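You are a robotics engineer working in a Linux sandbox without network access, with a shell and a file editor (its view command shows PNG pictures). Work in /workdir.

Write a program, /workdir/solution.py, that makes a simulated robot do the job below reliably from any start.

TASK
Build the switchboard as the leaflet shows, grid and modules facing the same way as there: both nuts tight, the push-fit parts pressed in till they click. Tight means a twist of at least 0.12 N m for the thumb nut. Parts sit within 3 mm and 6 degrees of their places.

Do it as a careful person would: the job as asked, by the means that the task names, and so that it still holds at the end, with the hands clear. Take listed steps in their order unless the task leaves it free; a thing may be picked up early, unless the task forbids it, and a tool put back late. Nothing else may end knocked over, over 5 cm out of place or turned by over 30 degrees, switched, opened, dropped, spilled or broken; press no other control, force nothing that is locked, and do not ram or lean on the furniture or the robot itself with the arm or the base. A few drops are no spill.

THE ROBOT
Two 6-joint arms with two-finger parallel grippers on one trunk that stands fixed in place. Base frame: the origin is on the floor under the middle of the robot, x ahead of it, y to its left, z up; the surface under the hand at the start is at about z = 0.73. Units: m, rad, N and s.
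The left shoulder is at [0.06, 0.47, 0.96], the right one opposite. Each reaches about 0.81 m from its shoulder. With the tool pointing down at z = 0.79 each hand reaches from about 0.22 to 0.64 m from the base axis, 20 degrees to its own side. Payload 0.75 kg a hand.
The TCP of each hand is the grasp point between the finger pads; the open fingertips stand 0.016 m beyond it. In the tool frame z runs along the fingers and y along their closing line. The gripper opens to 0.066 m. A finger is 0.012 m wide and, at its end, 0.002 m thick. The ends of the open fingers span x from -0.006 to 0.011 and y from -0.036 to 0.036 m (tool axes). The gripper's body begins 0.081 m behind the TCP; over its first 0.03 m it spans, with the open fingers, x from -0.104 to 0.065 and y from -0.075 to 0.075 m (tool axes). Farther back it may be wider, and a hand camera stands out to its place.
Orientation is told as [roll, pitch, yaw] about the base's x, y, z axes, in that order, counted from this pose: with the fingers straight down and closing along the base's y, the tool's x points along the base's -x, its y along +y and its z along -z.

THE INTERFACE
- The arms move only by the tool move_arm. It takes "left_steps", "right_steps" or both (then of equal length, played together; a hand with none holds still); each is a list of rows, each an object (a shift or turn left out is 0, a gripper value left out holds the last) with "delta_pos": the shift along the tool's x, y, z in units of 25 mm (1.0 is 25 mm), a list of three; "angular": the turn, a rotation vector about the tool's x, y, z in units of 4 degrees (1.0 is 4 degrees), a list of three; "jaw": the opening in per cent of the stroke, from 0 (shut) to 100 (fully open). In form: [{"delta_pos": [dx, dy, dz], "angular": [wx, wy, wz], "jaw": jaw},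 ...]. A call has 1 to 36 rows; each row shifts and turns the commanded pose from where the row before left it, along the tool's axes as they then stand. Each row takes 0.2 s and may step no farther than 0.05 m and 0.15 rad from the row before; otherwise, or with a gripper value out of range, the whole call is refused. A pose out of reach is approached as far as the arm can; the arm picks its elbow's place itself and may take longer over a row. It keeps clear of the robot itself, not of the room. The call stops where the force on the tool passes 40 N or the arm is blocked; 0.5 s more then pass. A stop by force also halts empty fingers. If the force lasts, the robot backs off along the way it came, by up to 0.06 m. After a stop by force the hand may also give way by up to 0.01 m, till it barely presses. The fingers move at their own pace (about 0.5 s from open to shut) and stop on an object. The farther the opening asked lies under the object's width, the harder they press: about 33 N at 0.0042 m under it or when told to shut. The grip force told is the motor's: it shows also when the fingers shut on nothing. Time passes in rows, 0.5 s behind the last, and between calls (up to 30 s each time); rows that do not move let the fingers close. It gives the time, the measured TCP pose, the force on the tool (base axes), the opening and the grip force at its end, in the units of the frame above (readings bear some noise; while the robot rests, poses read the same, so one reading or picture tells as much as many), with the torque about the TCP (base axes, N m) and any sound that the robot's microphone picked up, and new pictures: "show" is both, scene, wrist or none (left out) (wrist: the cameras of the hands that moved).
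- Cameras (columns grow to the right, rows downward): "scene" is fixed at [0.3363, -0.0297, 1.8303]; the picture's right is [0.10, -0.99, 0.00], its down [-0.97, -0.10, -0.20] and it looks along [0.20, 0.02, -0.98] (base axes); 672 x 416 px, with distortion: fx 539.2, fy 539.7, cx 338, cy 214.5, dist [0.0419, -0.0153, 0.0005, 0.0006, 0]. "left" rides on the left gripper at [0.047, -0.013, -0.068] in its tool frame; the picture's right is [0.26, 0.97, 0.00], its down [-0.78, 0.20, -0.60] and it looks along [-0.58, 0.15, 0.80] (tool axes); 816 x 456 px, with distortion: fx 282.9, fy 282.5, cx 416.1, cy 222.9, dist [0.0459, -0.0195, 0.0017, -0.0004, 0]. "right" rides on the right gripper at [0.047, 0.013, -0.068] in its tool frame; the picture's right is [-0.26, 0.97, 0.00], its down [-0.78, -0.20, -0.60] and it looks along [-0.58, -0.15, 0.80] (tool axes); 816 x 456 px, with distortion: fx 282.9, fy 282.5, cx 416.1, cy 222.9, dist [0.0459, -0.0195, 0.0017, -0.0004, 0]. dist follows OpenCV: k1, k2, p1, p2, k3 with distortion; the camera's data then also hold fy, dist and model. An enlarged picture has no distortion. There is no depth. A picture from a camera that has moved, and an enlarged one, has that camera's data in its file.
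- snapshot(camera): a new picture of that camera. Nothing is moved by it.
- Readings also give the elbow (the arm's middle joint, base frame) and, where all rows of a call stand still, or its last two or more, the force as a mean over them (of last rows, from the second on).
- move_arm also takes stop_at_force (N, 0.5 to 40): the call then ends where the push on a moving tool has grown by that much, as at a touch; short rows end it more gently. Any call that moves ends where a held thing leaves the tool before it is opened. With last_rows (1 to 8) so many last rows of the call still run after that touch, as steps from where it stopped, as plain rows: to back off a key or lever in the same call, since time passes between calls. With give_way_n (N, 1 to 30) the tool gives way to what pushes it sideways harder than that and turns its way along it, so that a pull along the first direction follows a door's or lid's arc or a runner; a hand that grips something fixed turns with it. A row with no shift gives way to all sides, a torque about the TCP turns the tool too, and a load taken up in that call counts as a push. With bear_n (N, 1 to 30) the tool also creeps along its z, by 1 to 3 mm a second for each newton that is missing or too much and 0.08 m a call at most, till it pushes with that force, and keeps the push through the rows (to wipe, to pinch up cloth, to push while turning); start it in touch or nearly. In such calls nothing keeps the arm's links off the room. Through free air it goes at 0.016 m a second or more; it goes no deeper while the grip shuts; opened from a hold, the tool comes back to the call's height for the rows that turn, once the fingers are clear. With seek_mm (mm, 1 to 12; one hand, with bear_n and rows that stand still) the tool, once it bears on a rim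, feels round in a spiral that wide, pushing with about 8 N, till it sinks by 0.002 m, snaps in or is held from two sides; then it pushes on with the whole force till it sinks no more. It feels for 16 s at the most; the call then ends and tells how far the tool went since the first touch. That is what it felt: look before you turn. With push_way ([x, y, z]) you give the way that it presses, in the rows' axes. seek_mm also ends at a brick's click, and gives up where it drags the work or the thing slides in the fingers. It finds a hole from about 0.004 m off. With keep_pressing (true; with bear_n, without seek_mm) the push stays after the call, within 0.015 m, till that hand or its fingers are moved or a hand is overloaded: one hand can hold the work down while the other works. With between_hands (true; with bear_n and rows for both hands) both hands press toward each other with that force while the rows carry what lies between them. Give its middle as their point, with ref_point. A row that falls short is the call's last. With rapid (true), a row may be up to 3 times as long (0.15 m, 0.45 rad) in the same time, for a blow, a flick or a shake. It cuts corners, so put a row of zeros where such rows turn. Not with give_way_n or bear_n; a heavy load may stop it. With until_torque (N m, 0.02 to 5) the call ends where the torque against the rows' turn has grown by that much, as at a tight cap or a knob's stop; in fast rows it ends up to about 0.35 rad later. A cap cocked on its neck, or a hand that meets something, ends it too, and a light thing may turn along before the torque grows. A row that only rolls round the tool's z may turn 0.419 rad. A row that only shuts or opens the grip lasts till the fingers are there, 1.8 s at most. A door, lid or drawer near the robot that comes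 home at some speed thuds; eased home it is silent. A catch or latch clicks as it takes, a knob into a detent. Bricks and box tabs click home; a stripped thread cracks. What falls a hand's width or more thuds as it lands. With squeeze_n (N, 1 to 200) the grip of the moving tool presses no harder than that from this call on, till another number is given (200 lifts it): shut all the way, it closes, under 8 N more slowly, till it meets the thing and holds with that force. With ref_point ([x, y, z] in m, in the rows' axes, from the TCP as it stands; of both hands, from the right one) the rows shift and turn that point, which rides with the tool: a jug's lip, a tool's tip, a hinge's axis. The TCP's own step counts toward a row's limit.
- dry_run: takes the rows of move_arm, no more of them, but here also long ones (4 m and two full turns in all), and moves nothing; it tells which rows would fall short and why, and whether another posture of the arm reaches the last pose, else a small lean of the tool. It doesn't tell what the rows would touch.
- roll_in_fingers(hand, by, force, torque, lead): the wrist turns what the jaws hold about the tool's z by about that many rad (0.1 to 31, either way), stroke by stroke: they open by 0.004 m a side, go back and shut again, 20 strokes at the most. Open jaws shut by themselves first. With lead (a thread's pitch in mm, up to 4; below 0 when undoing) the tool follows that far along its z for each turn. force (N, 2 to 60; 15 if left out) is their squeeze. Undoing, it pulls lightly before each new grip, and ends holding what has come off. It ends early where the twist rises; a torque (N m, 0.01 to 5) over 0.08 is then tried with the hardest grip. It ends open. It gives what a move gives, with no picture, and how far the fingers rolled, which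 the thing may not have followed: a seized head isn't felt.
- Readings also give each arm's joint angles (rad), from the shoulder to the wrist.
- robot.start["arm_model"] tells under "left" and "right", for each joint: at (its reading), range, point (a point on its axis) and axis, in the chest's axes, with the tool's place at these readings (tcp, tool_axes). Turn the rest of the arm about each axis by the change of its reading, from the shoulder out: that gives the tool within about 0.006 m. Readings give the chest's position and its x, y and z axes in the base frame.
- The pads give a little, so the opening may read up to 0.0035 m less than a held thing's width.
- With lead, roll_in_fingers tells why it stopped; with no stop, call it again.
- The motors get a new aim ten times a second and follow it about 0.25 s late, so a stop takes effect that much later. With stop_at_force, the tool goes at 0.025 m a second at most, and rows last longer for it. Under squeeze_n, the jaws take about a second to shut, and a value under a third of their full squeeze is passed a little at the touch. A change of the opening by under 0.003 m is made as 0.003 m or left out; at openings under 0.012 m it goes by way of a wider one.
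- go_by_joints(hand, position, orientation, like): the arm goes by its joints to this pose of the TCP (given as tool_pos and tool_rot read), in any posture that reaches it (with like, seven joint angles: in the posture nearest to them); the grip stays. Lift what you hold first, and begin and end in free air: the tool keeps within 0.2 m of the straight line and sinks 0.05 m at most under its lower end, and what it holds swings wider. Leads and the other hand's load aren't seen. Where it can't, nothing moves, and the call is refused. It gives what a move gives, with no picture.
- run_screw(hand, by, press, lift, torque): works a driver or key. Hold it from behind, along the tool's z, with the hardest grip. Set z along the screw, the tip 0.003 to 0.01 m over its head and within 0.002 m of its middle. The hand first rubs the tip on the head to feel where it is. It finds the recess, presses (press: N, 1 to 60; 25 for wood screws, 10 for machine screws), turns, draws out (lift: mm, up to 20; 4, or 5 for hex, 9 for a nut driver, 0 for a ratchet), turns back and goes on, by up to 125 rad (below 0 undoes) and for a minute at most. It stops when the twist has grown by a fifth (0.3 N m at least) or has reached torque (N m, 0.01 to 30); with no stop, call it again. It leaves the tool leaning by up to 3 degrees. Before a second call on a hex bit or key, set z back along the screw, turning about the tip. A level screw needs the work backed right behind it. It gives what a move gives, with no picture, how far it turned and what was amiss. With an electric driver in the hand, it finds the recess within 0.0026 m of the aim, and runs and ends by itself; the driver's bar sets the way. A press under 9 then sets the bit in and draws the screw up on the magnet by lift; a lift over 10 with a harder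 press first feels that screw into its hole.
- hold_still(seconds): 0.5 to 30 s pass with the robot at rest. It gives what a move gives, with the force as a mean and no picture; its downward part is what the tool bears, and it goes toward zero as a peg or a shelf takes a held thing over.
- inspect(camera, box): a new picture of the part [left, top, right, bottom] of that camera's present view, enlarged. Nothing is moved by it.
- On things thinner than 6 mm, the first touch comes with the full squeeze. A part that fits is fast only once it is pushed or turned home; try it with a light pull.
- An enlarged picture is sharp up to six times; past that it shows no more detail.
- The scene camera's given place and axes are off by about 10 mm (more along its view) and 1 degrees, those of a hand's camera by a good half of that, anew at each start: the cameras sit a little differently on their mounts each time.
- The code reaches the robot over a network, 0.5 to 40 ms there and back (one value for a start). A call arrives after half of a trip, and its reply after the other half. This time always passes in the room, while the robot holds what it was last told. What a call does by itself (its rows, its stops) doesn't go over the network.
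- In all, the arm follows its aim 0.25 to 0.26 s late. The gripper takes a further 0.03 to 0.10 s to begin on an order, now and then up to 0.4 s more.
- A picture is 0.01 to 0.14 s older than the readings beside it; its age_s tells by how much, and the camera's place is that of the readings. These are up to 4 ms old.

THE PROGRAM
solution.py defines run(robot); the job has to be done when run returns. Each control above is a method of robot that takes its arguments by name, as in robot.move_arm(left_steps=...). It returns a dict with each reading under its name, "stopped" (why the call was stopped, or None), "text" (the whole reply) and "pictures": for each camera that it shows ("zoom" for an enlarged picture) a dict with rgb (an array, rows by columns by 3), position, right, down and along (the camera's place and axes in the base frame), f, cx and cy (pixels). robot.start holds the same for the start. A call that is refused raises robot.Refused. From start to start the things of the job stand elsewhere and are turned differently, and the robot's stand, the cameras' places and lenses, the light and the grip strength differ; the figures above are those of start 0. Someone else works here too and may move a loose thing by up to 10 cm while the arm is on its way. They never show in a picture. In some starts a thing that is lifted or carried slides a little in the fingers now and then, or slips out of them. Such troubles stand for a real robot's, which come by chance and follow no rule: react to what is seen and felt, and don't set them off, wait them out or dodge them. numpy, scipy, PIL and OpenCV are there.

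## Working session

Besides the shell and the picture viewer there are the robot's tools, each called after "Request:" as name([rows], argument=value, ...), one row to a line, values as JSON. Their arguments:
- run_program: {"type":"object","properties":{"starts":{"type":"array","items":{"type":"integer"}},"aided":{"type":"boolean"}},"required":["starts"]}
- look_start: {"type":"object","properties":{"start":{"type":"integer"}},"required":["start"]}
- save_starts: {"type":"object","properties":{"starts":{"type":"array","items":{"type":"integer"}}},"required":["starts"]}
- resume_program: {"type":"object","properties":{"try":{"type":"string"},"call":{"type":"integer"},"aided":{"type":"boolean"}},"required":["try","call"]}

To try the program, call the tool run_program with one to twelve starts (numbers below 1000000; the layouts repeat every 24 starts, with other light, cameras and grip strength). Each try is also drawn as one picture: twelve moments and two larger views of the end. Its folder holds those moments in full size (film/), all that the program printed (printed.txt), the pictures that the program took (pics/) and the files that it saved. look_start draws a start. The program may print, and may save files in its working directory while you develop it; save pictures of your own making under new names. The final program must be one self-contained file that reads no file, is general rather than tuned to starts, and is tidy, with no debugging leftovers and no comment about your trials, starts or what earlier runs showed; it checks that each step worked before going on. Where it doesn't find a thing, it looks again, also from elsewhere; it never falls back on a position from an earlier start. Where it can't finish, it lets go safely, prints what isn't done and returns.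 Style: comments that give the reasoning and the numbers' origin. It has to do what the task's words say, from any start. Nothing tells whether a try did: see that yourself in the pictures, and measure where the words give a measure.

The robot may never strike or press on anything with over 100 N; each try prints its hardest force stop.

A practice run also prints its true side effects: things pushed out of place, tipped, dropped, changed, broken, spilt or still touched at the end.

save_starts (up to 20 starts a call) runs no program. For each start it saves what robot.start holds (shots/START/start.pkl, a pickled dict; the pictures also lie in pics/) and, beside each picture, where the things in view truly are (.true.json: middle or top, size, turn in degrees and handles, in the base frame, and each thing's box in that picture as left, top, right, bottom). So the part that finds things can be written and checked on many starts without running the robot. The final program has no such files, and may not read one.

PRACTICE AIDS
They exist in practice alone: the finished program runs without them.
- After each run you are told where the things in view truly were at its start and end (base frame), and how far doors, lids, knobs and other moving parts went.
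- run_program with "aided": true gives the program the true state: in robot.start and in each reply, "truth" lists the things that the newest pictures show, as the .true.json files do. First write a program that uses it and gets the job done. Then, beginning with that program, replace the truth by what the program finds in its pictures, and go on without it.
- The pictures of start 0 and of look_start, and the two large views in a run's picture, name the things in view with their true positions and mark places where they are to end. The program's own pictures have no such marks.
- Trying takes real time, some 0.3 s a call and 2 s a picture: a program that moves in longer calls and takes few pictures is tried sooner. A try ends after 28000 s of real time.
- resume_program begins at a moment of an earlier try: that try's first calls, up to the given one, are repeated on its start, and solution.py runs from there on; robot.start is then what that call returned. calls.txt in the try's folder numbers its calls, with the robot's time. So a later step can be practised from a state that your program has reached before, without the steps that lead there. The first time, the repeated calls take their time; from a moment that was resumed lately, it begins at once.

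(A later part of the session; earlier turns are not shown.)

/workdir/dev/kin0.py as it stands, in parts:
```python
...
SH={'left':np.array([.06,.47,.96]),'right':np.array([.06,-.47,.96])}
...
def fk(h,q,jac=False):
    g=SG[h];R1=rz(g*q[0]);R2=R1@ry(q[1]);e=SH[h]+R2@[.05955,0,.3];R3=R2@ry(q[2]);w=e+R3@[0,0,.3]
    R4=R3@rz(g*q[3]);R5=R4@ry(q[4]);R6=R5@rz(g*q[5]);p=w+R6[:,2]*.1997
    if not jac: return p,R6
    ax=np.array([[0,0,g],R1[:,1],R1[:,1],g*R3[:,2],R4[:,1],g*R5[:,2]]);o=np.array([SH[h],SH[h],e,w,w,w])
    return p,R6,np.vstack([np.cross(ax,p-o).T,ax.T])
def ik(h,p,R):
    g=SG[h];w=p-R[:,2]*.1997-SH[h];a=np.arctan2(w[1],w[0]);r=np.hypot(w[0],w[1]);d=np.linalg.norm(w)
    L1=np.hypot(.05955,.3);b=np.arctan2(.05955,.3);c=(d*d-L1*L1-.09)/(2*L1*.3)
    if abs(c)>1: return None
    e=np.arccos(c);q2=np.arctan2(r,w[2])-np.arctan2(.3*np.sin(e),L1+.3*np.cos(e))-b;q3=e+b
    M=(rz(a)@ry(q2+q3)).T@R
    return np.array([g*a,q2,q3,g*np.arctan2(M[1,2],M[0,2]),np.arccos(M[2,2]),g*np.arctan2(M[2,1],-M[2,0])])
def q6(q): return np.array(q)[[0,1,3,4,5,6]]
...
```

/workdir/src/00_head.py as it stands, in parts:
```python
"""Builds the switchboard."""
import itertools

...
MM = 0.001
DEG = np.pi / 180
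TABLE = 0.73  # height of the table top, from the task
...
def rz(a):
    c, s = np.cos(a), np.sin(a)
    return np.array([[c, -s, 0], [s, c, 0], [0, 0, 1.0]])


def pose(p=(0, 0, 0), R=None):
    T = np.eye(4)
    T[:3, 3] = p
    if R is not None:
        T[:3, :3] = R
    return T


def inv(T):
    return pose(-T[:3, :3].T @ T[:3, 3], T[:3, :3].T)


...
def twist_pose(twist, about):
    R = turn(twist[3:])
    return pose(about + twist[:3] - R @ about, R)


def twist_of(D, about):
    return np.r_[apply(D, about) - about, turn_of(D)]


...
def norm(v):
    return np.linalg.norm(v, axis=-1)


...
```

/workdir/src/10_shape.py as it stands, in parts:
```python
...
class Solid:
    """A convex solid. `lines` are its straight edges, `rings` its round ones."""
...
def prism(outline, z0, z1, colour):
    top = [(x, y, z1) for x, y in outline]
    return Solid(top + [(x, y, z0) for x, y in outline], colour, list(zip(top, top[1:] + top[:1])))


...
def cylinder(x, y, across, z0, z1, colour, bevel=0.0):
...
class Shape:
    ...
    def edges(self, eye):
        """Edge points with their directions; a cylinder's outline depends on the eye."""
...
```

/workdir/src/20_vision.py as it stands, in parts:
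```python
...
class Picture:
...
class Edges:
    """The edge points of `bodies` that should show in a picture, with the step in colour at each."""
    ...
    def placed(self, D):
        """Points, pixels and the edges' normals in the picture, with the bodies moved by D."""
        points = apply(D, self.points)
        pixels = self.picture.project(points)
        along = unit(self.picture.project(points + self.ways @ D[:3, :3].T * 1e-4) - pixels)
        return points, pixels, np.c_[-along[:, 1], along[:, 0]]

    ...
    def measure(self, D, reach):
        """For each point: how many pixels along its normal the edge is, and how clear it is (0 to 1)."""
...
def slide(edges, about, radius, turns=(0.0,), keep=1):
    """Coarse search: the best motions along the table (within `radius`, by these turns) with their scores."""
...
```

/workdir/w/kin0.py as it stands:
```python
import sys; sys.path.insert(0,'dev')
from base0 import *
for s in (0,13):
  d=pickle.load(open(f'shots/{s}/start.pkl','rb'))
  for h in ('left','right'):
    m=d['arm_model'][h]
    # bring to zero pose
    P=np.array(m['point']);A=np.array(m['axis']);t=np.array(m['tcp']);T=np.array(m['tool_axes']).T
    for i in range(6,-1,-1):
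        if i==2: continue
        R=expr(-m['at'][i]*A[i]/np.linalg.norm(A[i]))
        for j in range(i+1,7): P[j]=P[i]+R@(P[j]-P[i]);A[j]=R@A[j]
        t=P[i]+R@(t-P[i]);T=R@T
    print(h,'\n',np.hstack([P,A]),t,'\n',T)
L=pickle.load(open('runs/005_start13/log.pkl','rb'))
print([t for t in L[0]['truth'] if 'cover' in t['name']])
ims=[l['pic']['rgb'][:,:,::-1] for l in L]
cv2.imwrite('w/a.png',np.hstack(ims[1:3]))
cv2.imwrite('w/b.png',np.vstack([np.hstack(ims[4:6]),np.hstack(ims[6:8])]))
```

View /workdir/w/a.png

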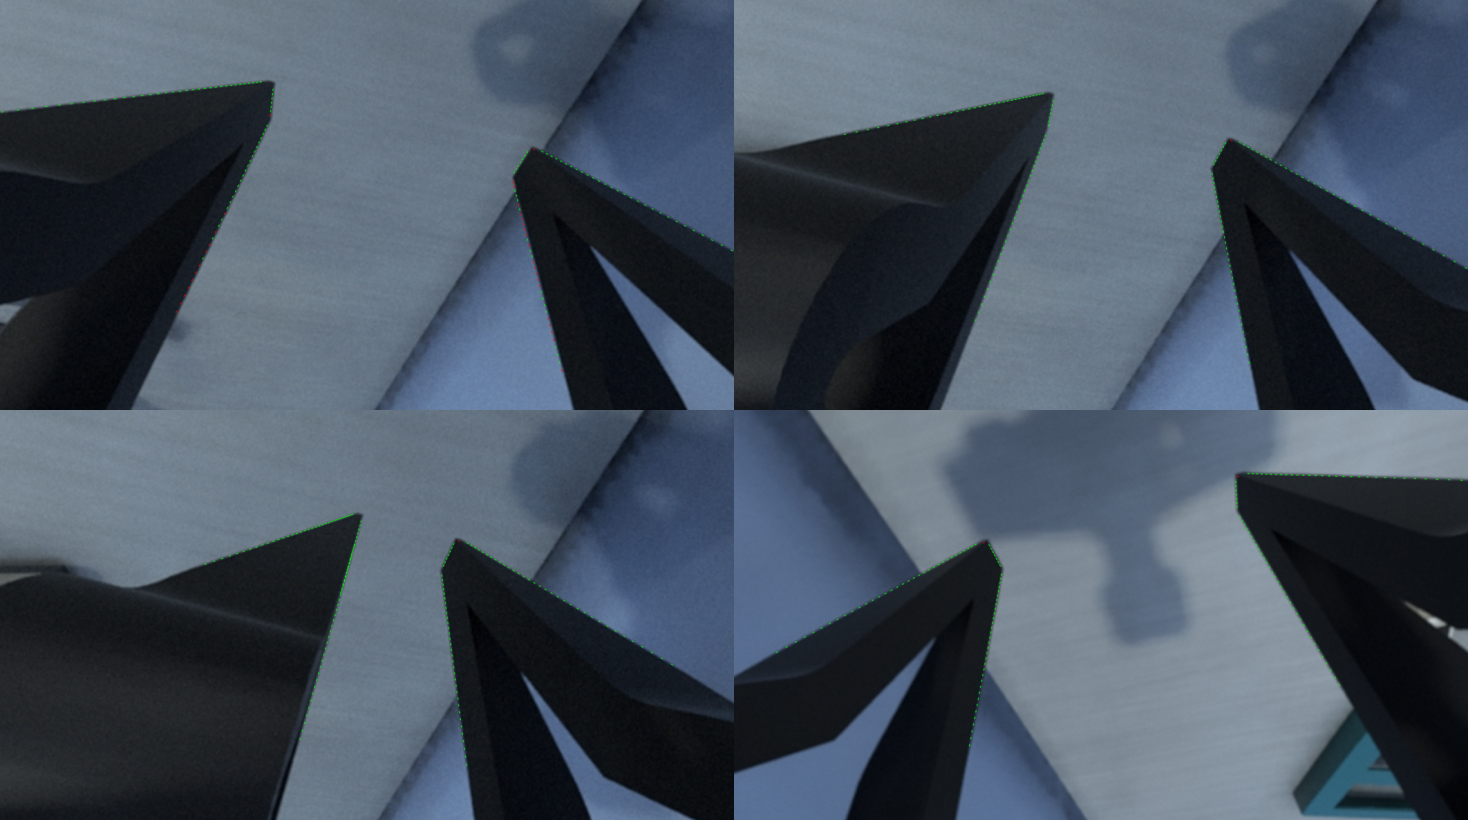

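```bash
cd /workdir && cat > src/15_parts.py <<'EOF'
# --------------------------------------------------------------------------------------
# The parts, measured in enlarged pictures (mm). Each stands on z = 0, and +y is the way
# that is up in the leaflet: where the triangles, the earth pin and the red marks point.
# --------------------------------------------------------------------------------------

# Colours as the cameras give them in middling light; only their ratios matter.
TABLE_GREY, WHITE, DARK, BLACK = (128, 138, 151), (178, 186, 196), (58, 62, 74), (38, 42, 49)
RED, BRASS, WOOD, BROWN = (158, 52, 62), (180, 150, 60), (100, 78, 76), (115, 85, 75)
SLATE, TEAL, STEEL = (62, 70, 88), (47, 96, 120), (160, 170, 195)

RIM, PLATE, STUD = 36, 4, 86  # the case's height, the grid's thickness, a stud's distance from the middle
WIDE = ("outlet", "regulator")
# The leaflet's modules in its order, with the middles of their windows in the grid.
WINDOWS = [("outlet", -24.67, -35), ("outlet", 24.67, -35), ("regulator", 25.75, 35),
           ("switch", -37, 35), ("switch", -11.25, 35), ("switch", -62.75, -35), ("switch", 62.75, -35),
           ("pilot", -62.75, 35), ("fuse", 62.75, 35)]
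MODULES = {kind for kind, _, _ in WINDOWS}


def triangles(y, z):
    return [prism([(x - 6.4, y), (x + 6.4, y), (x, y + 8.4)], z, z + 0.2, WHITE) for x in (-30, 30)]


def case_shape():
    solids = [box(0, 0, 204, 152, 0, 10, WOOD)] + triangles(66.7, RIM)
    for side, colour in (1, RED), (-1, BLACK):
        solids += [box(side * 91, 0, 22, 152, 0, RIM, WOOD, 0.5, 0.5), box(0, side * 71, 160, 10, 0, RIM, WOOD, 0.5, 0.5),
                   cylinder(side * STUD, 0, 4.5, RIM, 51, STEEL)]
        for wall in -1, 1:
            solids += [box(wall * 32.25, side * 28, 2.5, 14, 10, 16.5, colour),
                       box(0, side * 28 + wall * 8.25, 62, 2.5, 10, 16.5, colour)]
    return Shape(solids, 4)


def grid_shape():
    solids = [box(0, 0, 194.5, 28, 0, PLATE, SLATE), box(0, 0, 100, 14, PLATE, 14, SLATE, 0.8, 0.8)] + triangles(60, PLATE)
    for side in -1, 1:
        ends = sorted([-97.25, 97.25] + [x + way * (21.5 if kind in WIDE else 10.25)
                                         for kind, x, y in WINDOWS for way in (-1, 1) if y * side > 0])
        solids += [box((a + b) / 2, side * 35, b - a, 42, 0, PLATE, SLATE) for a, b in zip(ends[::2], ends[1::2])]
        solids += [box(0, side * 63.5, 194.5, 15, 0, PLATE, SLATE),
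                   cylinder(side * STUD, 0, 6.6, PLATE - 0.1, PLATE + 0.05, BLACK)]
    return Shape(solids, 4)


def cover_shape():
    solids = [box(0, 0, 150, 24.4, 19, 22, TEAL)]
    for side in -1, 1:
        solids += [box(0, side * 66.3, 150, 17, 19, 22, TEAL), box(side * 87.9, 0, 25.8, 149.6, 19, 22, TEAL, 0, 3),
                   box(side * 99.55, 0, 2.5, 149.6, 0, 19, TEAL, 0, 3), box(0, side * 73.55, 196.6, 2.5, 0, 19, TEAL)]
    return Shape(solids, 4)


def bar_shape(colour):
    return Shape([box(0, 0, 60, 12, 0, 15.3, colour, 0.5, 0.5)]
                 + [cylinder(12 * k, 0, 5.5, 15.3, 16.5, BRASS, 0.4) for k in range(-2, 3)], 2)


def module_shape(wide, *marks):
    return Shape([box(0, 0, wide, 44.2, 12, 30, WHITE, 0.5, 1.5), box(0, 0, wide - 3.2, 41.2, 0, 12, DARK, 0.5, 1), *marks], 2)


def dot(x, y, across):
    return cylinder(x, y, across, 30, 30.1, BLACK)


@functools.lru_cache(maxsize=64)
def finger_shape(gap):
    """The two fingers in the tool's frame; only their outlines near the tips are looked for."""
    solids = []
    for side in -1, 1:
        def section(z, low, high, inner, outer):
            return [(x, side * (gap / MM / 2 + y), z) for x, y in ((low, inner), (high, inner), (high, outer), (low, outer))]
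        tip, waist = section(16.1, -1.15, 8.77, 0.05, 2.02), section(-30, -17.34, 18.19, 4.42, 21.53)
        solids.append(Solid(tip + waist, BLACK, list(zip(tip, waist))[:3] + [tip[:2]]))
        solids.append(Solid(waist + section(-44, -22, 22, 4.4, 28) + section(-70, -22, 30, 4.4, 34), BLACK))
    return Shape(solids, 1.5)


SHAPES = {
    "case": case_shape(),
    "grid": grid_shape(),
    "cover": cover_shape(),
    "red bar": bar_shape((140, 60, 68)),
    "black bar": bar_shape((52, 57, 68)),
    "nut": Shape([cylinder(0, 0, 16, 0, 11, BRASS, 1), cylinder(0, 0, 7.1, 10.9, 11.05, (70, 58, 25))], 1.2),
    "knob": Shape([cylinder(0, 0, 24, 0, 14, BROWN, 2)], 1.5),
    "outlet": module_shape(45, dot(0, 11.1, 7.5), dot(-9.5, -7.9, 5.5), dot(9.5, -7.9, 5.5)),
    "regulator": module_shape(45, cylinder(0, 0, 6, 30, 38, (135, 148, 175), 0.8),
                              *[dot(17.5 * np.sin(k * 55 * DEG), 17.5 * np.cos(k * 55 * DEG), 2.1 + 0.4 * k)
                                for k in range(-2, 3)]),
    "switch": module_shape(22.8, box(0, 13.7, 8, 3.9, 33.9, 34.3, RED),
                           Solid([(8.5 * a, 18 * b, z) for a in (-1, 1) for b in (-1, 1) for z in (30, 32.2 + 1.6 * b)], WHITE)),
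    "pilot": module_shape(22.8, box(0, 0, 13.4, 25.7, 30, 32, RED, 0.5)),
    "fuse": module_shape(22.8, box(0, 0, 13.6, 30, 30, 33, BLACK, 0.5)),
}


EOF
sed -i 's/^import itertools/import functools\nimport itertools/' src/00_head.py
cat > dev/draw.py <<'EOF'
def overlay(pic,edges,D=np.eye(4),agree=None,k=1,im=None):
    if im is None: im=cv2.resize(pic.rgb.astype(np.uint8)[:,:,::-1],None,fx=k,fy=k,interpolation=cv2.INTER_CUBIC)
    if not len(edges): return im
    _,px,nr=edges.placed(D)
    if agree is None:
        _,_,off,clear=edges.measure(D,3);agree=clear*(abs(off)<1.2)
    for i,(p,n) in enumerate(zip(px,nr)):
        p=(p+.5)*k-.5;t=np.array([n[1],-n[0]])*1.5
        c=(0,255,0) if agree[i]>.5 else (0,0,255)
        if np.abs(p).max()<5000: cv2.line(im,tuple(np.round((p-t)*16).astype(int)),tuple(np.round((p+t)*16).astype(int)),c,1,cv2.LINE_AA,4)
    return im
def tile(ims,n,size=None):
    if size: ims=[cv2.resize(i,size,interpolation=cv2.INTER_AREA) for i in ims]
    ims=list(ims)
    while len(ims)%n: ims.append(ims[0]*0)
    return np.vstack([np.hstack(ims[i:i+n]) for i in range(0,len(ims),n)])
U6=np.array([1e3]*3+[57.3]*3)
def short(n):
    for k in ('case','grid','cover','knob','nut','outlet','regulator','switch m','pilot','fuse'):
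        if k in n: return k.split()[0]
    return n.split()[0]+' bar'
def truth_bodies(tr):
    return [(short(t['name']),pose([*t['centre'][:2],t.get('foot_top_z',[TABLE])[0]],rz(t.get('yaw',0)*DEG))) for t in tr if short(t['name']) in SHAPES]
EOF
cat > w/lib.py <<'EOF'
import pickle,time,copy,sys,glob,json
exec(compile(''.join(open(f).read() for f in sorted(glob.glob('src/*.py'))+['dev/draw.py']),'all','exec'))
np.set_printoptions(precision=2,suppress=True,linewidth=200)
R0=np.diag([-1.,1,-1])
def toolT(o,h): return pose(o[h+'_tool_pos'],Rotation.from_euler('xyz',o[h+'_tool_rot']).as_matrix()@R0)
EOF
cat > w/loc.py <<'EOF'
exec(open('w/lib.py').read())
P,X=pickle.load(open('w/F.pkl','rb'))
out=[];ims=[]
for s in (0,8):
    L=pickle.load(open(f'runs/009_start{s}/log.pkl','rb'))
    allb=truth_bodies(L[0]['truth'])
    for l in L:
        if l['tag'] not in('down','direct'): continue
        for k,T in truth_bodies(l['truth']):
            c=[i for i,(k2,T2) in enumerate(allb) if k2==k]
            if c:
                i=min(c,key=lambda i:norm(allb[i][1][:3,3]-T[:3,3]))
                if norm(allb[i][1][:3,3]-T[:3,3])>.002: print('moved',k,allb[i][1][:3,3]*1e3,T[:3,3]*1e3)
                allb[i]=(k,T)
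        B=[(SHAPES[k],T) for k,T in allb]
        h=l['h'];pic=Picture(l['pic']);Tt=toolT(l['o'],h);C=inv(X[s,h])@inv(Tt)@pic.T
        fs=finger_shape(.066);best=None;t0=time.time()
        pic.T=Tt@C;e=Edges(pic,B,[(fs,Tt)])
        if len(e)<30: print(s,h,'few');continue
        about=e.points[np.argsort(norm(e.points-pic.eye))[:len(e)//2]].mean(0)
        for sc,D in slide(e,about,.03,np.radians([-4,-2,0,2,4]),4):
            T=inv(D)@Tt
            for r in (.008,.003,.001):
                pic.T=T@C;e=Edges(pic,B,[(fs,T)]);f=Fit([e],about,[.02]*3+[.06]*3,r);T=inv(f.D)@T
            if best is None or f.score>best[0].score: best=(f,T,len(e))
        f,T,n=best
        print(s,h,l['tag'],n,'%.2f'%f.score,twist_of(T@inv(Tt),Tt[:3,3])*U6,np.array(l['o'][h+'_joint angles'])[[0,1,3,4,5,6]])
        out.append(dict(s=s,h=h,tag=l['tag'],T=T,Tt=Tt,score=f.score,n=n,info=f.info,about=about,o=l['o'],cp=l['cp'],cR=l['cR']))
pickle.dump(out,open('w/loc.pkl','wb'))
EOF
time python w/loc.py
```

```text
0 left down 1619 0.78 [ 1.75  3.17  1.65 -1.21  0.26  1.24] [0.56 0.73 1.23 0.02 0.91 0.31]
0 left direct 1234 0.75 [ 1.88  2.46 -1.11 -0.83  0.91  1.27] [ 0.96  0.66  1.33  0.    1.08 -0.53]
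0 left down 2447 0.80 [ 1.06  1.46  0.66 -1.38  0.52  0.96] [ 0.6   0.63  1.15  0.01  1.22 -0.46]
0 left direct 2500 0.80 [ 1.47  1.95 -1.16 -0.9   0.65  1.25] [ 0.89  0.55  1.42  0.    1.14 -0.16]
0 left down 1460 0.88 [ 1.01  3.59  1.54 -1.08  0.17  1.44] [0.44 0.31 1.76 0.02 0.64 0.67]
0 left direct 2322 0.83 [ 2.56  5.04  0.93 -0.8   0.14  1.46] [0.78 0.38 1.83 0.01 0.6  0.87]
0 left down 2369 0.82 [ 1.1   2.31 -0.28 -0.62  0.51  1.29] [0.93 0.4  1.57 0.   1.14 0.91]
0 left direct 1401 0.78 [ 0.9   2.85 -0.56 -0.81  0.68  1.67] [ 0.88  0.4   1.88  0.01  0.78 -0.67]
0 left down 3084 0.79 [-0.05  3.19  0.7  -1.52  0.27  1.3 ] [ 0.37  0.23  1.89  0.02  0.59 -1.05]
0 left direct 1610 0.77 [ 3.16  4.62 -0.8  -0.88  0.38  1.05] [0.81 0.87 0.98 0.01 0.87 0.9 ]
0 left down 1787 0.83 [ 2.17  1.04  0.19 -0.97  0.33  0.69] [0.64 1.   0.63 0.01 1.62 0.53]
0 left direct 2505 0.80 [ 0.81  3.74  0.77 -1.14  0.29  1.62] [ 0.51  0.34  2.    0.02  0.5  -0.7 ]
0 left down 1199 0.86 [-0.45  2.41  1.52 -0.75  0.27  1.57] [0.56 0.14 2.07 0.01 0.81 0.83]
0 left direct 1209 0.78 [ 0.51  2.86 -0.27 -1.08  0.66  1.77] [ 0.72  0.45  1.8   0.01  0.91 -0.89]
0 left down 1921 0.79 [ 0.2   3.72  0.99 -0.92  0.1   1.63] [0.52 0.   2.31 0.02 0.52 0.36]
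0 left direct 3080 0.78 [-0.4   2.25  0.4  -1.43  0.57  1.37] [ 0.49  0.45  1.61  0.02  0.96 -1.24]
0 left down 1765 0.80 [ 1.58  2.2  -1.64 -0.86  0.81  1.07] [ 1.    0.53  1.33  0.    1.24 -0.33]
0 left direct 1849 0.82 [ 0.23  2.14  0.13 -1.24  0.4   1.28] [ 0.62  0.39  1.67  0.01  1.01 -0.15]
0 left down 1400 0.86 [ 1.41  1.62  0.44 -0.64  0.3   0.94] [0.62 0.77 1.09 0.01 1.36 1.31]
0 left direct 1143 0.85 [ 0.71  2.03  0.97 -0.91  0.28  1.27] [0.58 0.59 1.44 0.01 1.17 1.16]
0 left down 907 0.87 [ 2.77  2.31 -0.79 -0.3   0.87  0.64] [0.94 1.02 0.59 0.   1.43 2.5 ]
0 left direct 953 0.81 [ 0.57  3.9   0.25 -0.96  0.12  1.49] [0.4  0.53 1.57 0.02 0.82 1.62]
0 left down 739 0.80 [ 0.71  4.97  1.26 -1.13  0.33  1.57] [0.32 0.61 1.46 0.02 0.64 1.83]
0 left direct 508 0.84 [ 0.59  1.66  0.55 -0.88  0.1   1.19] [0.36 0.61 1.37 0.01 1.21 1.77]
0 right down 1405 0.76 [-0.81  3.62  0.35  1.03 -1.05  1.09] [0.61 0.74 1.   0.   1.45 0.27]
0 right direct 2462 0.84 [-1.28  5.07  1.11  1.19 -0.88  1.04] [ 0.72  0.4   1.72 -0.01  1.01 -0.59]
0 right down 1183 0.74 [-1.6   4.51  2.15  1.   -0.92  0.94] [0.83 0.92 0.86 0.   1.13 1.09]
0 right direct 627 0.78 [-0.57  3.09 -0.03  0.51 -1.53  0.85] [0.39 0.66 1.28 0.01 1.28 0.19]
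0 right down 1708 0.82 [-1.33  3.54  3.47  0.91 -1.12  0.96] [ 0.76  0.94  0.85  0.    0.96 -0.17]
0 right direct 2036 0.82 [-0.88  3.47  2.49  0.73 -1.24  0.98] [ 0.56  0.41  1.72  0.01  0.71 -1.35]
0 right down 1262 0.86 [-2.98  5.36  3.96  1.23 -0.74  0.87] [ 0.99  0.69  1.27 -0.01  0.89 -0.43]
0 right direct 1757 0.82 [ 0.26  3.98  0.7   0.85 -1.16  1.01] [ 0.55  0.33  2.06  0.01  0.68 -0.25]
0 right down 2107 0.83 [-1.69  4.03  3.14  1.04 -0.98  1.07] [ 0.79  0.84  0.89 -0.    1.13 -0.36]
0 right direct 2489 0.82 [-1.54  2.41 -0.33  0.86 -1.25  1.08] [ 0.33  1.06  0.56  0.01  1.56 -1.38]
0 right down 1221 0.88 [-1.08  3.4   0.43  1.03 -1.07  1.  ] [ 0.49  0.14  1.93  0.    1.12 -1.49]
0 right direct 2242 0.83 [-1.28  3.48  1.43  0.8  -1.17  0.99] [ 0.52  0.2   2.09  0.01  0.68 -1.02]
0 right down 1839 0.84 [-1.34  4.05  2.59  0.91 -1.12  0.88] [0.81 0.23 1.9  0.   0.62 0.91]
0 right direct 1412 0.80 [-0.28  2.77  2.53  0.53 -1.2   0.88] [0.52 0.53 1.43 0.01 0.85 0.64]
0 right down 1202 0.84 [-0.04  2.91  2.37  0.41 -1.38  0.83] [0.51 0.08 2.21 0.01 0.45 0.34]
0 right direct 2845 0.83 [-0.52  1.79  1.71  0.37 -1.3   1.  ] [ 0.26  0.67  1.17  0.01  1.04 -1.58]
0 right down 2587 0.83 [-1.68  4.85  0.79  1.27 -0.76  0.97] [ 0.74  0.3   1.8  -0.    1.09 -0.35]
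0 right direct 1452 0.79 [-1.7   5.15  0.28  1.4  -0.39  0.97] [ 1.02  0.64  1.38 -0.    1.17  1.29]
0 right down 1281 0.76 [-1.75  3.08  2.06  0.95 -1.09  0.98] [0.85 0.83 1.11 0.01 0.8  1.94]
0 right direct 333 0.82 [ 0.27  1.36  1.1   1.06 -1.01  0.82] [0.41 0.53 1.62 0.01 0.88 1.33]
0 right down 1394 0.78 [-1.14  3.62  2.83  0.52 -1.34  0.79] [0.65 0.13 2.02 0.   0.57 1.19]
0 right direct 543 0.79 [ 0.24  2.29 -0.84  0.48 -0.38  0.99] [0.5  0.87 0.87 0.   1.47 2.12]
0 right down 626 0.80 [ 0.76  2.33  1.87  1.06 -0.55  0.91] [0.48 0.81 0.96 0.01 1.39 1.31]
0 right direct 223 0.79 [ 6.55 -1.16  4.95  1.69  2.02  0.32] [0.32 0.51 1.45 0.01 0.99 1.68]
8 left down 1393 0.79 [-3.1  -5.17  0.31 -0.23 -2.54 -1.45] [0.98 0.65 1.31 0.   0.89 0.69]
8 left direct 1735 0.77 [-0.38 -3.92  1.68  0.56 -2.22 -1.87] [ 0.56 -0.16  2.48  0.01  0.49  0.61]
8 left down 1810 0.80 [-1.66 -4.32  0.67  0.64 -2.36 -1.63] [0.61 0.69 1.37 0.01 0.83 0.86]
8 left direct 2099 0.80 [-3.01 -5.26  0.95  0.32 -2.74 -1.3 ] [0.79 0.66 1.24 0.01 0.9  0.48]
8 left down 1388 0.75 [-1.54 -3.25  0.53  0.74 -2.53 -0.99] [0.59 1.04 0.57 0.01 1.39 0.58]
8 left direct 2429 0.76 [ 0.5  -4.07 -0.32  0.1  -2.35 -1.91] [ 0.67  0.14  2.13  0.01  0.83 -0.22]
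8 left down 1178 0.74 [-3.67 -5.83  0.63 -0.21 -2.72 -1.25] [ 0.87  0.8   1.    0.    0.94 -0.63]
8 left direct 2531 0.80 [-0.56 -3.54  0.82  0.54 -2.09 -1.69] [ 0.37  0.4   1.74  0.02  0.85 -1.7 ]
8 left down 2842 0.80 [-1.78 -4.8   1.43  0.41 -2.44 -1.68] [ 0.48  0.24  1.86  0.01  0.61 -1.13]
8 left direct 1332 0.79 [-1.84 -5.18  2.1   0.67 -2.41 -1.57] [ 0.49  0.76  1.29  0.02  0.67 -0.44]
8 left down 2658 0.79 [-0.75 -4.52 -0.72 -0.12 -2.51 -1.58] [ 0.81  0.41  1.6   0.    1.2  -0.38]
8 left direct 2263 0.78 [-1.37 -4.35  1.78  0.28 -2.33 -1.79] [ 0.7  -0.03  2.31  0.02  0.53  0.52]
8 left down 2050 0.78 [-1.44 -4.6  -0.48  0.06 -2.42 -1.59] [0.9  0.45 1.62 0.   1.04 0.7 ]
8 left direct 2041 0.80 [-1.35 -4.95  1.16  0.24 -2.22 -1.83] [0.78 0.04 2.23 0.01 0.58 1.03]
8 left down 1926 0.81 [-0.75 -3.9   0.06  0.37 -2.31 -1.83] [0.71 0.39 1.77 0.01 0.84 0.93]
8 left direct 1452 0.76 [-3.72 -6.34  0.53 -0.49 -2.24 -1.88] [ 0.88  0.38  1.91 -0.01  0.47 -0.99]
8 left down 2285 0.81 [-0.91 -4.36  0.64  0.33 -2.36 -1.62] [0.76 0.15 1.95 0.01 0.85 0.83]
8 left direct 2322 0.82 [-1.4  -3.85 -1.12  0.2  -2.67 -1.18] [ 0.72  0.67  1.1   0.01  1.42 -0.29]
8 left down 462 0.54 [ 0.79 -5.53  2.82  1.62 -0.04 -1.63] [0.35 0.3  2.11 0.04 0.34 1.6 ]
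8 left direct 1781 0.78 [-1.97 -3.81  1.14  0.68 -2.33 -1.52] [0.62 0.41 1.6  0.01 0.85 1.14]
8 left down 1287 0.79 [-3.26 -4.77  0.18  0.28 -2.17 -1.14] [0.87 0.98 0.73 0.   1.15 2.5 ]
8 left direct 1619 0.73 [-3.63 -4.51  0.91  0.61 -2.3  -1.07] [ 0.75  1.05  0.68 -0.    0.99  2.13]
8 left down 1178 0.78 [-1.21 -2.96  0.35  0.88 -2.02 -1.3 ] [0.52 0.64 1.23 0.01 1.04 1.93]
8 left direct 1108 0.79 [-2.86 -4.53 -0.19  0.03 -2.05 -0.95] [ 0.95  1.04  0.55 -0.01  1.43  2.55]
8 right down 2147 0.31 [  5.4  -33.86   4.43   1.2    3.55   3.53] [ 0.77  0.25  1.91 -0.    0.74  0.17]
8 right direct 2400 0.75 [ 0.97 -5.96 -0.96 -0.81  2.51 -0.3 ] [ 0.67  0.64  1.26  0.    0.99 -0.76]
8 right down 1799 0.33 [ -1.35 -17.95 -16.99   1.69   1.89  -0.26] [ 0.59 -0.01  2.5   0.01  0.25 -0.76]
8 right direct 1358 0.53 [-1.15 -6.17  0.78 -1.43  1.85 -0.9 ] [ 0.84  0.57  1.45 -0.    0.96 -1.18]
8 right down 2104 0.73 [ 1.21 -7.22 -1.38 -1.21  2.34 -0.13] [ 0.81  1.    0.63 -0.01  1.17 -0.66]
8 right direct 630 0.84 [ 1.29 -4.74 -0.82 -0.14  3.   -0.46] [0.44 0.61 1.43 0.   0.89 0.13]
8 right down 1249 0.79 [ 1.44 -6.02 -1.12 -0.9   2.6  -0.18] [0.62 0.9  0.8  0.   1.11 0.86]
8 right direct 1700 0.77 [ 0.68 -5.55  0.65 -0.77  2.62 -0.34] [ 0.62  0.85  1.08  0.    1.11 -0.46]
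8 right down 1271 0.72 [ 1.71 -5.65 -1.25 -0.86  2.67 -0.34] [0.58 0.67 1.18 0.   0.93 0.84]
8 right direct 2232 0.29 [-11.26  -8.4   -6.16  -1.31  -1.31  -1.76] [ 0.81  0.45  1.73 -0.    0.65 -0.19]
8 right down 1731 0.79 [ 3.06 -8.11 -1.46 -1.52  2.33 -0.26] [ 0.93  0.77  1.12 -0.01  0.81 -0.79]
8 right direct 775 0.76 [ 1.17 -4.57 -0.37 -0.51  2.91 -0.46] [0.48 0.72 1.24 0.   1.01 0.35]
8 right down 1068 0.83 [ 3.63 -7.06  1.85 -1.91  2.19 -0.54] [ 0.99  0.38  1.63 -0.01  1.09  1.32]
8 right direct 928 0.80 [ 0.35 -3.45  1.01 -0.17  2.87 -0.52] [ 0.4   0.7   1.3   0.01  1.13 -0.29]
8 right down 635 0.72 [ 0.47 -4.54  0.31 -0.25  2.86 -0.23] [0.43 0.75 1.09 0.01 1.19 0.41]
8 right direct 2029 0.73 [ 0.28 -6.48 -1.09 -0.88  2.54 -0.12] [ 0.67  1.    0.64 -0.    1.19 -0.99]
8 right down 1583 0.78 [ 0.67 -4.59  1.9  -0.73  2.68 -0.52] [0.57 0.48 1.57 0.   1.11 0.01]
8 right direct 2916 0.80 [ 2.63 -7.12  2.83 -1.73  2.17 -0.31] [ 1.    0.64  1.17 -0.01  1.39  0.07]
8 right down 1297 0.74 [ 3.28 -8.06 -1.22 -1.38  2.54 -0.24] [ 0.84  0.72  1.14 -0.    0.93  2.27]
8 right direct 232 0.78 [ 1.85 -5.07 -1.99  0.46  3.6  -0.6 ] [0.34 0.51 1.71 0.01 0.62 1.24]
8 right down 298 0.78 [-0.53 -5.02  1.06 -0.42  2.57 -0.07] [0.43 0.91 0.7  0.   1.49 1.37]
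8 right direct 701 0.79 [ 2.24 -7.2   1.31 -1.32  2.79 -0.2 ] [ 0.76  0.89  0.84 -0.    1.43  2.21]
8 right down 766 0.79 [ 2.99 -5.89 -2.56 -1.1   2.84 -0.51] [0.6  0.52 1.47 0.   0.7  1.91]
8 right direct 1196 0.73 [ 3.2  -8.48  0.62 -1.56  2.49 -0.21] [ 0.92  0.78  0.98 -0.01  1.16  2.42]
real	2m8.517s
user	3m56.268s
sys	0m8.598s
```

```bash
cd /workdir && cat > w/em.py <<'EOF'
exec(open('w/lib.py').read())
exec(open('dev/kin0.py').read())
from scipy.optimize import least_squares
O=pickle.load(open('w/loc.pkl','rb'))
def model(h,q,dq,x):
    sag=np.zeros(6);r3=np.sin(q[1]+q[2]+q[4]);r2=np.sin(q[1]+q[2]);r1=np.sin(q[1]+.196)
    sag[1]=x[18]*(r1+.6*r2+.15*r3);sag[2]=x[19]*(r2+.25*r3);sag[4]=x[20]*r3
    p,R=fk(h,q+x[:6]+sag+x[21:27]*dq+x[27:33]*(q-[.6,.6,1.3,0,1,0]))
    T=pose(p,R)
    return twist_pose(x[6:12],SH[h])@T@twist_pose(x[12:18],np.array([.047,0,-.068]))
sets={'joints':[range(6)],'+mount':[range(6),range(12,18)],'+mount+sag':[range(6),range(12,21)],'+mount+base':[range(18)],'all':[range(21)],'+mount+sag+play':[range(6),range(12,27)],'+mount+sag+gain':[range(6),range(12,21),range(27,33)],'every':[range(33)]}
sg=np.r_[[.04]*6,[.005]*3,[.01]*3,[.002]*3,[.005]*3,[.02]*3,[.3]*6,[.01]*6]
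for s in (0,8):
  for h in ('left','right'):
    D=[o for o in O if o['s']==s and o['h']==h and o['score']>.7 and o['n']>700]
    for o in D:
        o['q']=q6(o['o'][h+'_joint angles']);o['q']=ik(h,o['Tt'][:3,3],o['Tt'][:3,:3]);o['dq']=ik(h,o['cp'],o['cR'])-o['q']
    for name,rs in sets.items():
        idx=np.concatenate([list(r) for r in rs])
        def res(v,raw=False):
            x=np.zeros(33);x[idx]=v
            r=np.array([twist_of(o['T']@inv(model(h,o['q'],o['dq'],x)),o['T'][:3,3]) for o in D])
            return r if raw else np.r_[(r/np.r_[[.0004]*3,[.002]*3]).ravel(),v/sg[idx]]
        v=least_squares(res,np.zeros(len(idx)),x_scale=sg[idx]).x
        print(s,h,len(D),'%-16s'%name,np.sqrt((res(v,True)**2).mean(0))*U6,np.round(v*1e3,1) if name in('+mount+sag','all','every') else '')
EOF
python w/em.py
```

```text
0 left 23 joints           [0.32 0.68 0.96 0.24 0.17 0.11] 
0 left 23 +mount           [0.36 0.64 0.88 0.15 0.08 0.09] 
0 left 23 +mount+sag       [0.35 0.62 0.82 0.13 0.1  0.09] [-12.8  -4.6  14.3  21.9  -7.2   0.2   0.   -0.   -1.4   0.3  -5.2   0.    3.   -7.3  -4.7]
0 left 23 +mount+base      [0.27 0.35 0.51 0.09 0.07 0.07] 
0 left 23 all              [0.29 0.35 0.5  0.09 0.07 0.07] [ -9.9  10.9  13.6  28.4 -11.   -0.6   1.4   0.9   1.3  -2.5 -13.    0.6  -0.1  -0.   -1.2   0.8  -5.9   0.   -0.4  -2.1  -1.7]
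0 left 23 +mount+sag+play  [0.39 0.61 0.79 0.1  0.09 0.09] 
0 left 23 +mount+sag+gain  [0.36 0.58 0.82 0.13 0.1  0.09] 
0 left 23 every            [0.26 0.33 0.46 0.09 0.07 0.06] [ -9.7  14.1   4.   28.4 -11.2  -0.1   1.2   1.1   1.7  -2.3 -13.    0.6  -0.1   0.   -0.9   0.7  -5.9   0.   -2.2   6.9  -2.8 -16.9 -19.9 -63.6 -16.4 -75.5 -49.7  -0.3   2.6   2.9   0.    1.1  -0.3]
0 right 19 joints           [1.06 1.36 0.78 0.1  0.11 0.06] 
0 right 19 +mount           [0.92 1.2  0.73 0.09 0.1  0.06] 
0 right 19 +mount+sag       [0.74 1.15 0.8  0.09 0.1  0.06] [  4.3 -10.4   1.6   5.5 -26.2 -15.4   0.    0.9  -0.1   0.6  -1.8  -0.5   0.7  13.1  -4.2]
0 right 19 +mount+base      [0.32 0.27 0.45 0.03 0.05 0.05] 
0 right 19 all              [0.32 0.27 0.44 0.03 0.05 0.05] [ -1.9  -4.6  -2.8   3.7 -17.4 -21.1  -5.7   0.4  -1.1   0.5   3.7  -0.1  -0.5   0.1   0.    0.7  -1.1  -0.4   1.5  -4.1   1.6]
0 right 19 +mount+sag+play  [0.78 0.98 0.76 0.1  0.1  0.05] 
0 right 19 +mount+sag+gain  [0.75 0.82 0.6  0.09 0.12 0.08] 
0 right 19 every            [0.29 0.26 0.4  0.04 0.05 0.04] [ -1.7   5.3  -8.2   3.7 -17.5 -20.8  -5.8   0.2  -0.7   1.3   2.9  -0.1  -0.5   0.1   0.2   0.7  -1.1  -0.4  -4.5   0.2   1.8  45.3  19.9   4.7  77.   -7.6   7.   -1.1   5.6   1.5  -0.1   0.9  -0.1]
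8 left 23 joints           [0.91 1.61 0.77 0.21 0.28 0.13] 
8 left 23 +mount           [0.92 1.44 0.43 0.1  0.16 0.09] 
8 left 23 +mount+sag       [0.7  1.16 0.62 0.14 0.14 0.09] [ 18.1   0.7 -12.9 -32.5 -36.4   4.8  -0.1  -0.5  -2.   -4.1  -4.4   0.1  -4.4  33.4 -13.4]
8 left 23 +mount+base      [0.27 0.23 0.3  0.05 0.06 0.05] 
8 left 23 all              [0.24 0.22 0.3  0.05 0.06 0.05] [  9.1   9.7 -10.  -27.4 -25.4  -5.9  -6.1  -0.3  -1.   -0.9  -5.7  -0.6  -0.2  -0.1  -0.3  -3.8  -3.6   0.1  -1.6   6.4  -2.4]
8 left 23 +mount+sag+play  [0.69 1.13 0.62 0.15 0.15 0.09] 
8 left 23 +mount+sag+gain  [0.8  0.9  0.56 0.13 0.13 0.09] 
8 left 23 every            [0.23 0.22 0.27 0.05 0.06 0.04] [  9.1   0.9 -11.4 -27.5 -21.3  -5.8  -6.2  -0.2  -2.1   0.2  -4.4  -0.6  -0.2  -0.1  -0.3  -4.   -3.7   0.1   3.    5.8  -7.1  30.2   1.1   8.4 -36.9  17.7 -63.6  -0.8  -2.8  -0.4   0.   -4.4  -0.3]
8 right 16 joints           [0.97 1.81 0.58 0.14 0.17 0.07] 
8 right 16 +mount           [0.9  1.58 0.46 0.11 0.14 0.07] 
8 right 16 +mount+sag       [0.81 1.58 0.49 0.11 0.12 0.07] [-16.3  19.1 -21.5  18.8  69.7 -15.   -0.9   0.5   1.5   1.9  -0.9  -0.4  -1.2 -20.5   6.4]
8 right 16 +mount+base      [0.17 0.22 0.31 0.07 0.07 0.06] 
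8 right 16 all              [0.18 0.19 0.29 0.07 0.06 0.06] [-3.9  7.  -2.4 14.6 52.1 -2.3  8.  -2.   0.3  1.6  2.6 -0.2 -0.2  0.7 -1.4  1.8 -1.8 -0.2 -1.  -8.9  0.8]
8 right 16 +mount+sag+play  [0.76 1.34 0.52 0.15 0.14 0.07] 
8 right 16 +mount+sag+gain  [0.75 1.04 0.5  0.12 0.12 0.12] 
8 right 16 every            [0.18 0.19 0.28 0.07 0.06 0.06] [ -4.1   8.9  -5.2  14.6  54.6  -2.3   8.1  -1.8  -0.5   1.4   3.   -0.3  -0.2   0.7  -1.3   1.8  -1.8  -0.3  -4.4  -5.6  -2.9 -15.1  -0.9   7.  -36.1   5.4 -50.6   0.9   2.1  -1.    0.   -3.3   0. ]
```

```bash
cd /workdir && cat > w/lag.py <<'EOF'
exec(open('w/lib.py').read())
exec(open('dev/kin0.py').read())
O=pickle.load(open('w/loc.pkl','rb'))
W,H=480,300
ims=[np.full((H,W,3),255,np.uint8) for j in range(6)]
col={(0,'left'):(255,0,0),(0,'right'):(0,160,0),(8,'left'):(0,0,255),(8,'right'):(0,0,0)}
prev=None
for o in O:
    h=o['h'];q=ik(h,o['Tt'][:3,3],o['Tt'][:3,:3]);c=ik(h,o['cp'],o['cR'])
    if o['tag']=='down': c0=ik(h,o['cp']+[0,0,.04],o['cR'])
    else: c0=prev
    prev=c
    if c0 is None: continue
    r=.3059*np.sin(q[1]+.196)+.3*np.sin(q[1]+q[2])
    for j in range(6):
        x=int((r-.25)/.4*W);y=int(H/2-(c-q)[j]*(2200 if j==1 else 6000))
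        cv2.drawMarker(ims[j],(x,y),col[o['s'],h],cv2.MARKER_CROSS if (c-c0)[j]>.03 else cv2.MARKER_SQUARE if (c-c0)[j]<-.03 else cv2.MARKER_TILTED_CROSS,8 if abs(c-c0)[j]>.03 else 3)
for j in range(6):
    for v in range(-60,61,10):
        y=int(H/2-v*(2.2 if j==1 else 6));cv2.line(ims[j],(30,y),(W,y),(220,220,220));cv2.putText(ims[j],str(v),(0,y),0,.4,(0,0,0))
cv2.imwrite('w/a.png',tile(ims,3))
d=pickle.load(open('shots/0/start.pkl','rb'))
print([(j.get('range')) for j in d['arm_model']['left']['joints']] if 'joints' in d['arm_model']['left'] else d['arm_model']['left'])
print([k for k in d])
EOF
python w/lag.py
```

```text
{'at': [1.0746, 0.45797, 0.0, 0.86586, 0.00332, 1.83312, 1.07408], 'range': [[-3.05433, 3.05433], [-1.81514, 1.22173], [0.0, 0.0], [0.03491, 3.10669], [-3.05433, 3.05433], [-1.8326, 2.19911], [-3.05433, 3.05433]], 'point': [[0.06, 0.47, -0.048], [0.06, 0.47, 0.0], [0.06, 0.47, 0.0], [0.1486, 0.3064, 0.2427], [0.2409, 0.1358, 0.2916], [0.2871, 0.0506, 0.3161], [0.286, 0.0518, 0.2113]], 'axis': [[0.0, 0.0, -1.0], [0.8794, 0.4761, 0.0], [0.0, 0.0, 0.0], [0.8794, 0.4761, 0.0], [-0.4616, 0.8527, -0.2444], [0.8798, 0.4754, -0.0033], [0.0102, -0.0121, 0.9999]], 'slides': [False, False, False, False, False, False, False], 'tcp': [0.2851, 0.053, 0.1163], 'tool_axes': [[-1.0, 0.0006, 0.0095], [0.0007, 0.9999, 0.0121], [-0.0094, 0.0121, -0.9999]]}
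['stopped', 'text', 't', 'left_tool_pos', 'left_tool_rot', 'left_force', 'left_torque', 'left_finger_gap', 'left_grasp_force', 'left_joint angles', 'left_elbow', 'right_tool_pos', 'right_tool_rot', 'right_force', 'right_torque', 'right_finger_gap', 'right_grasp_force', 'right_joint angles', 'right_elbow', 'chest position', 'chest axes', 'pictures', 'arm_model']
```

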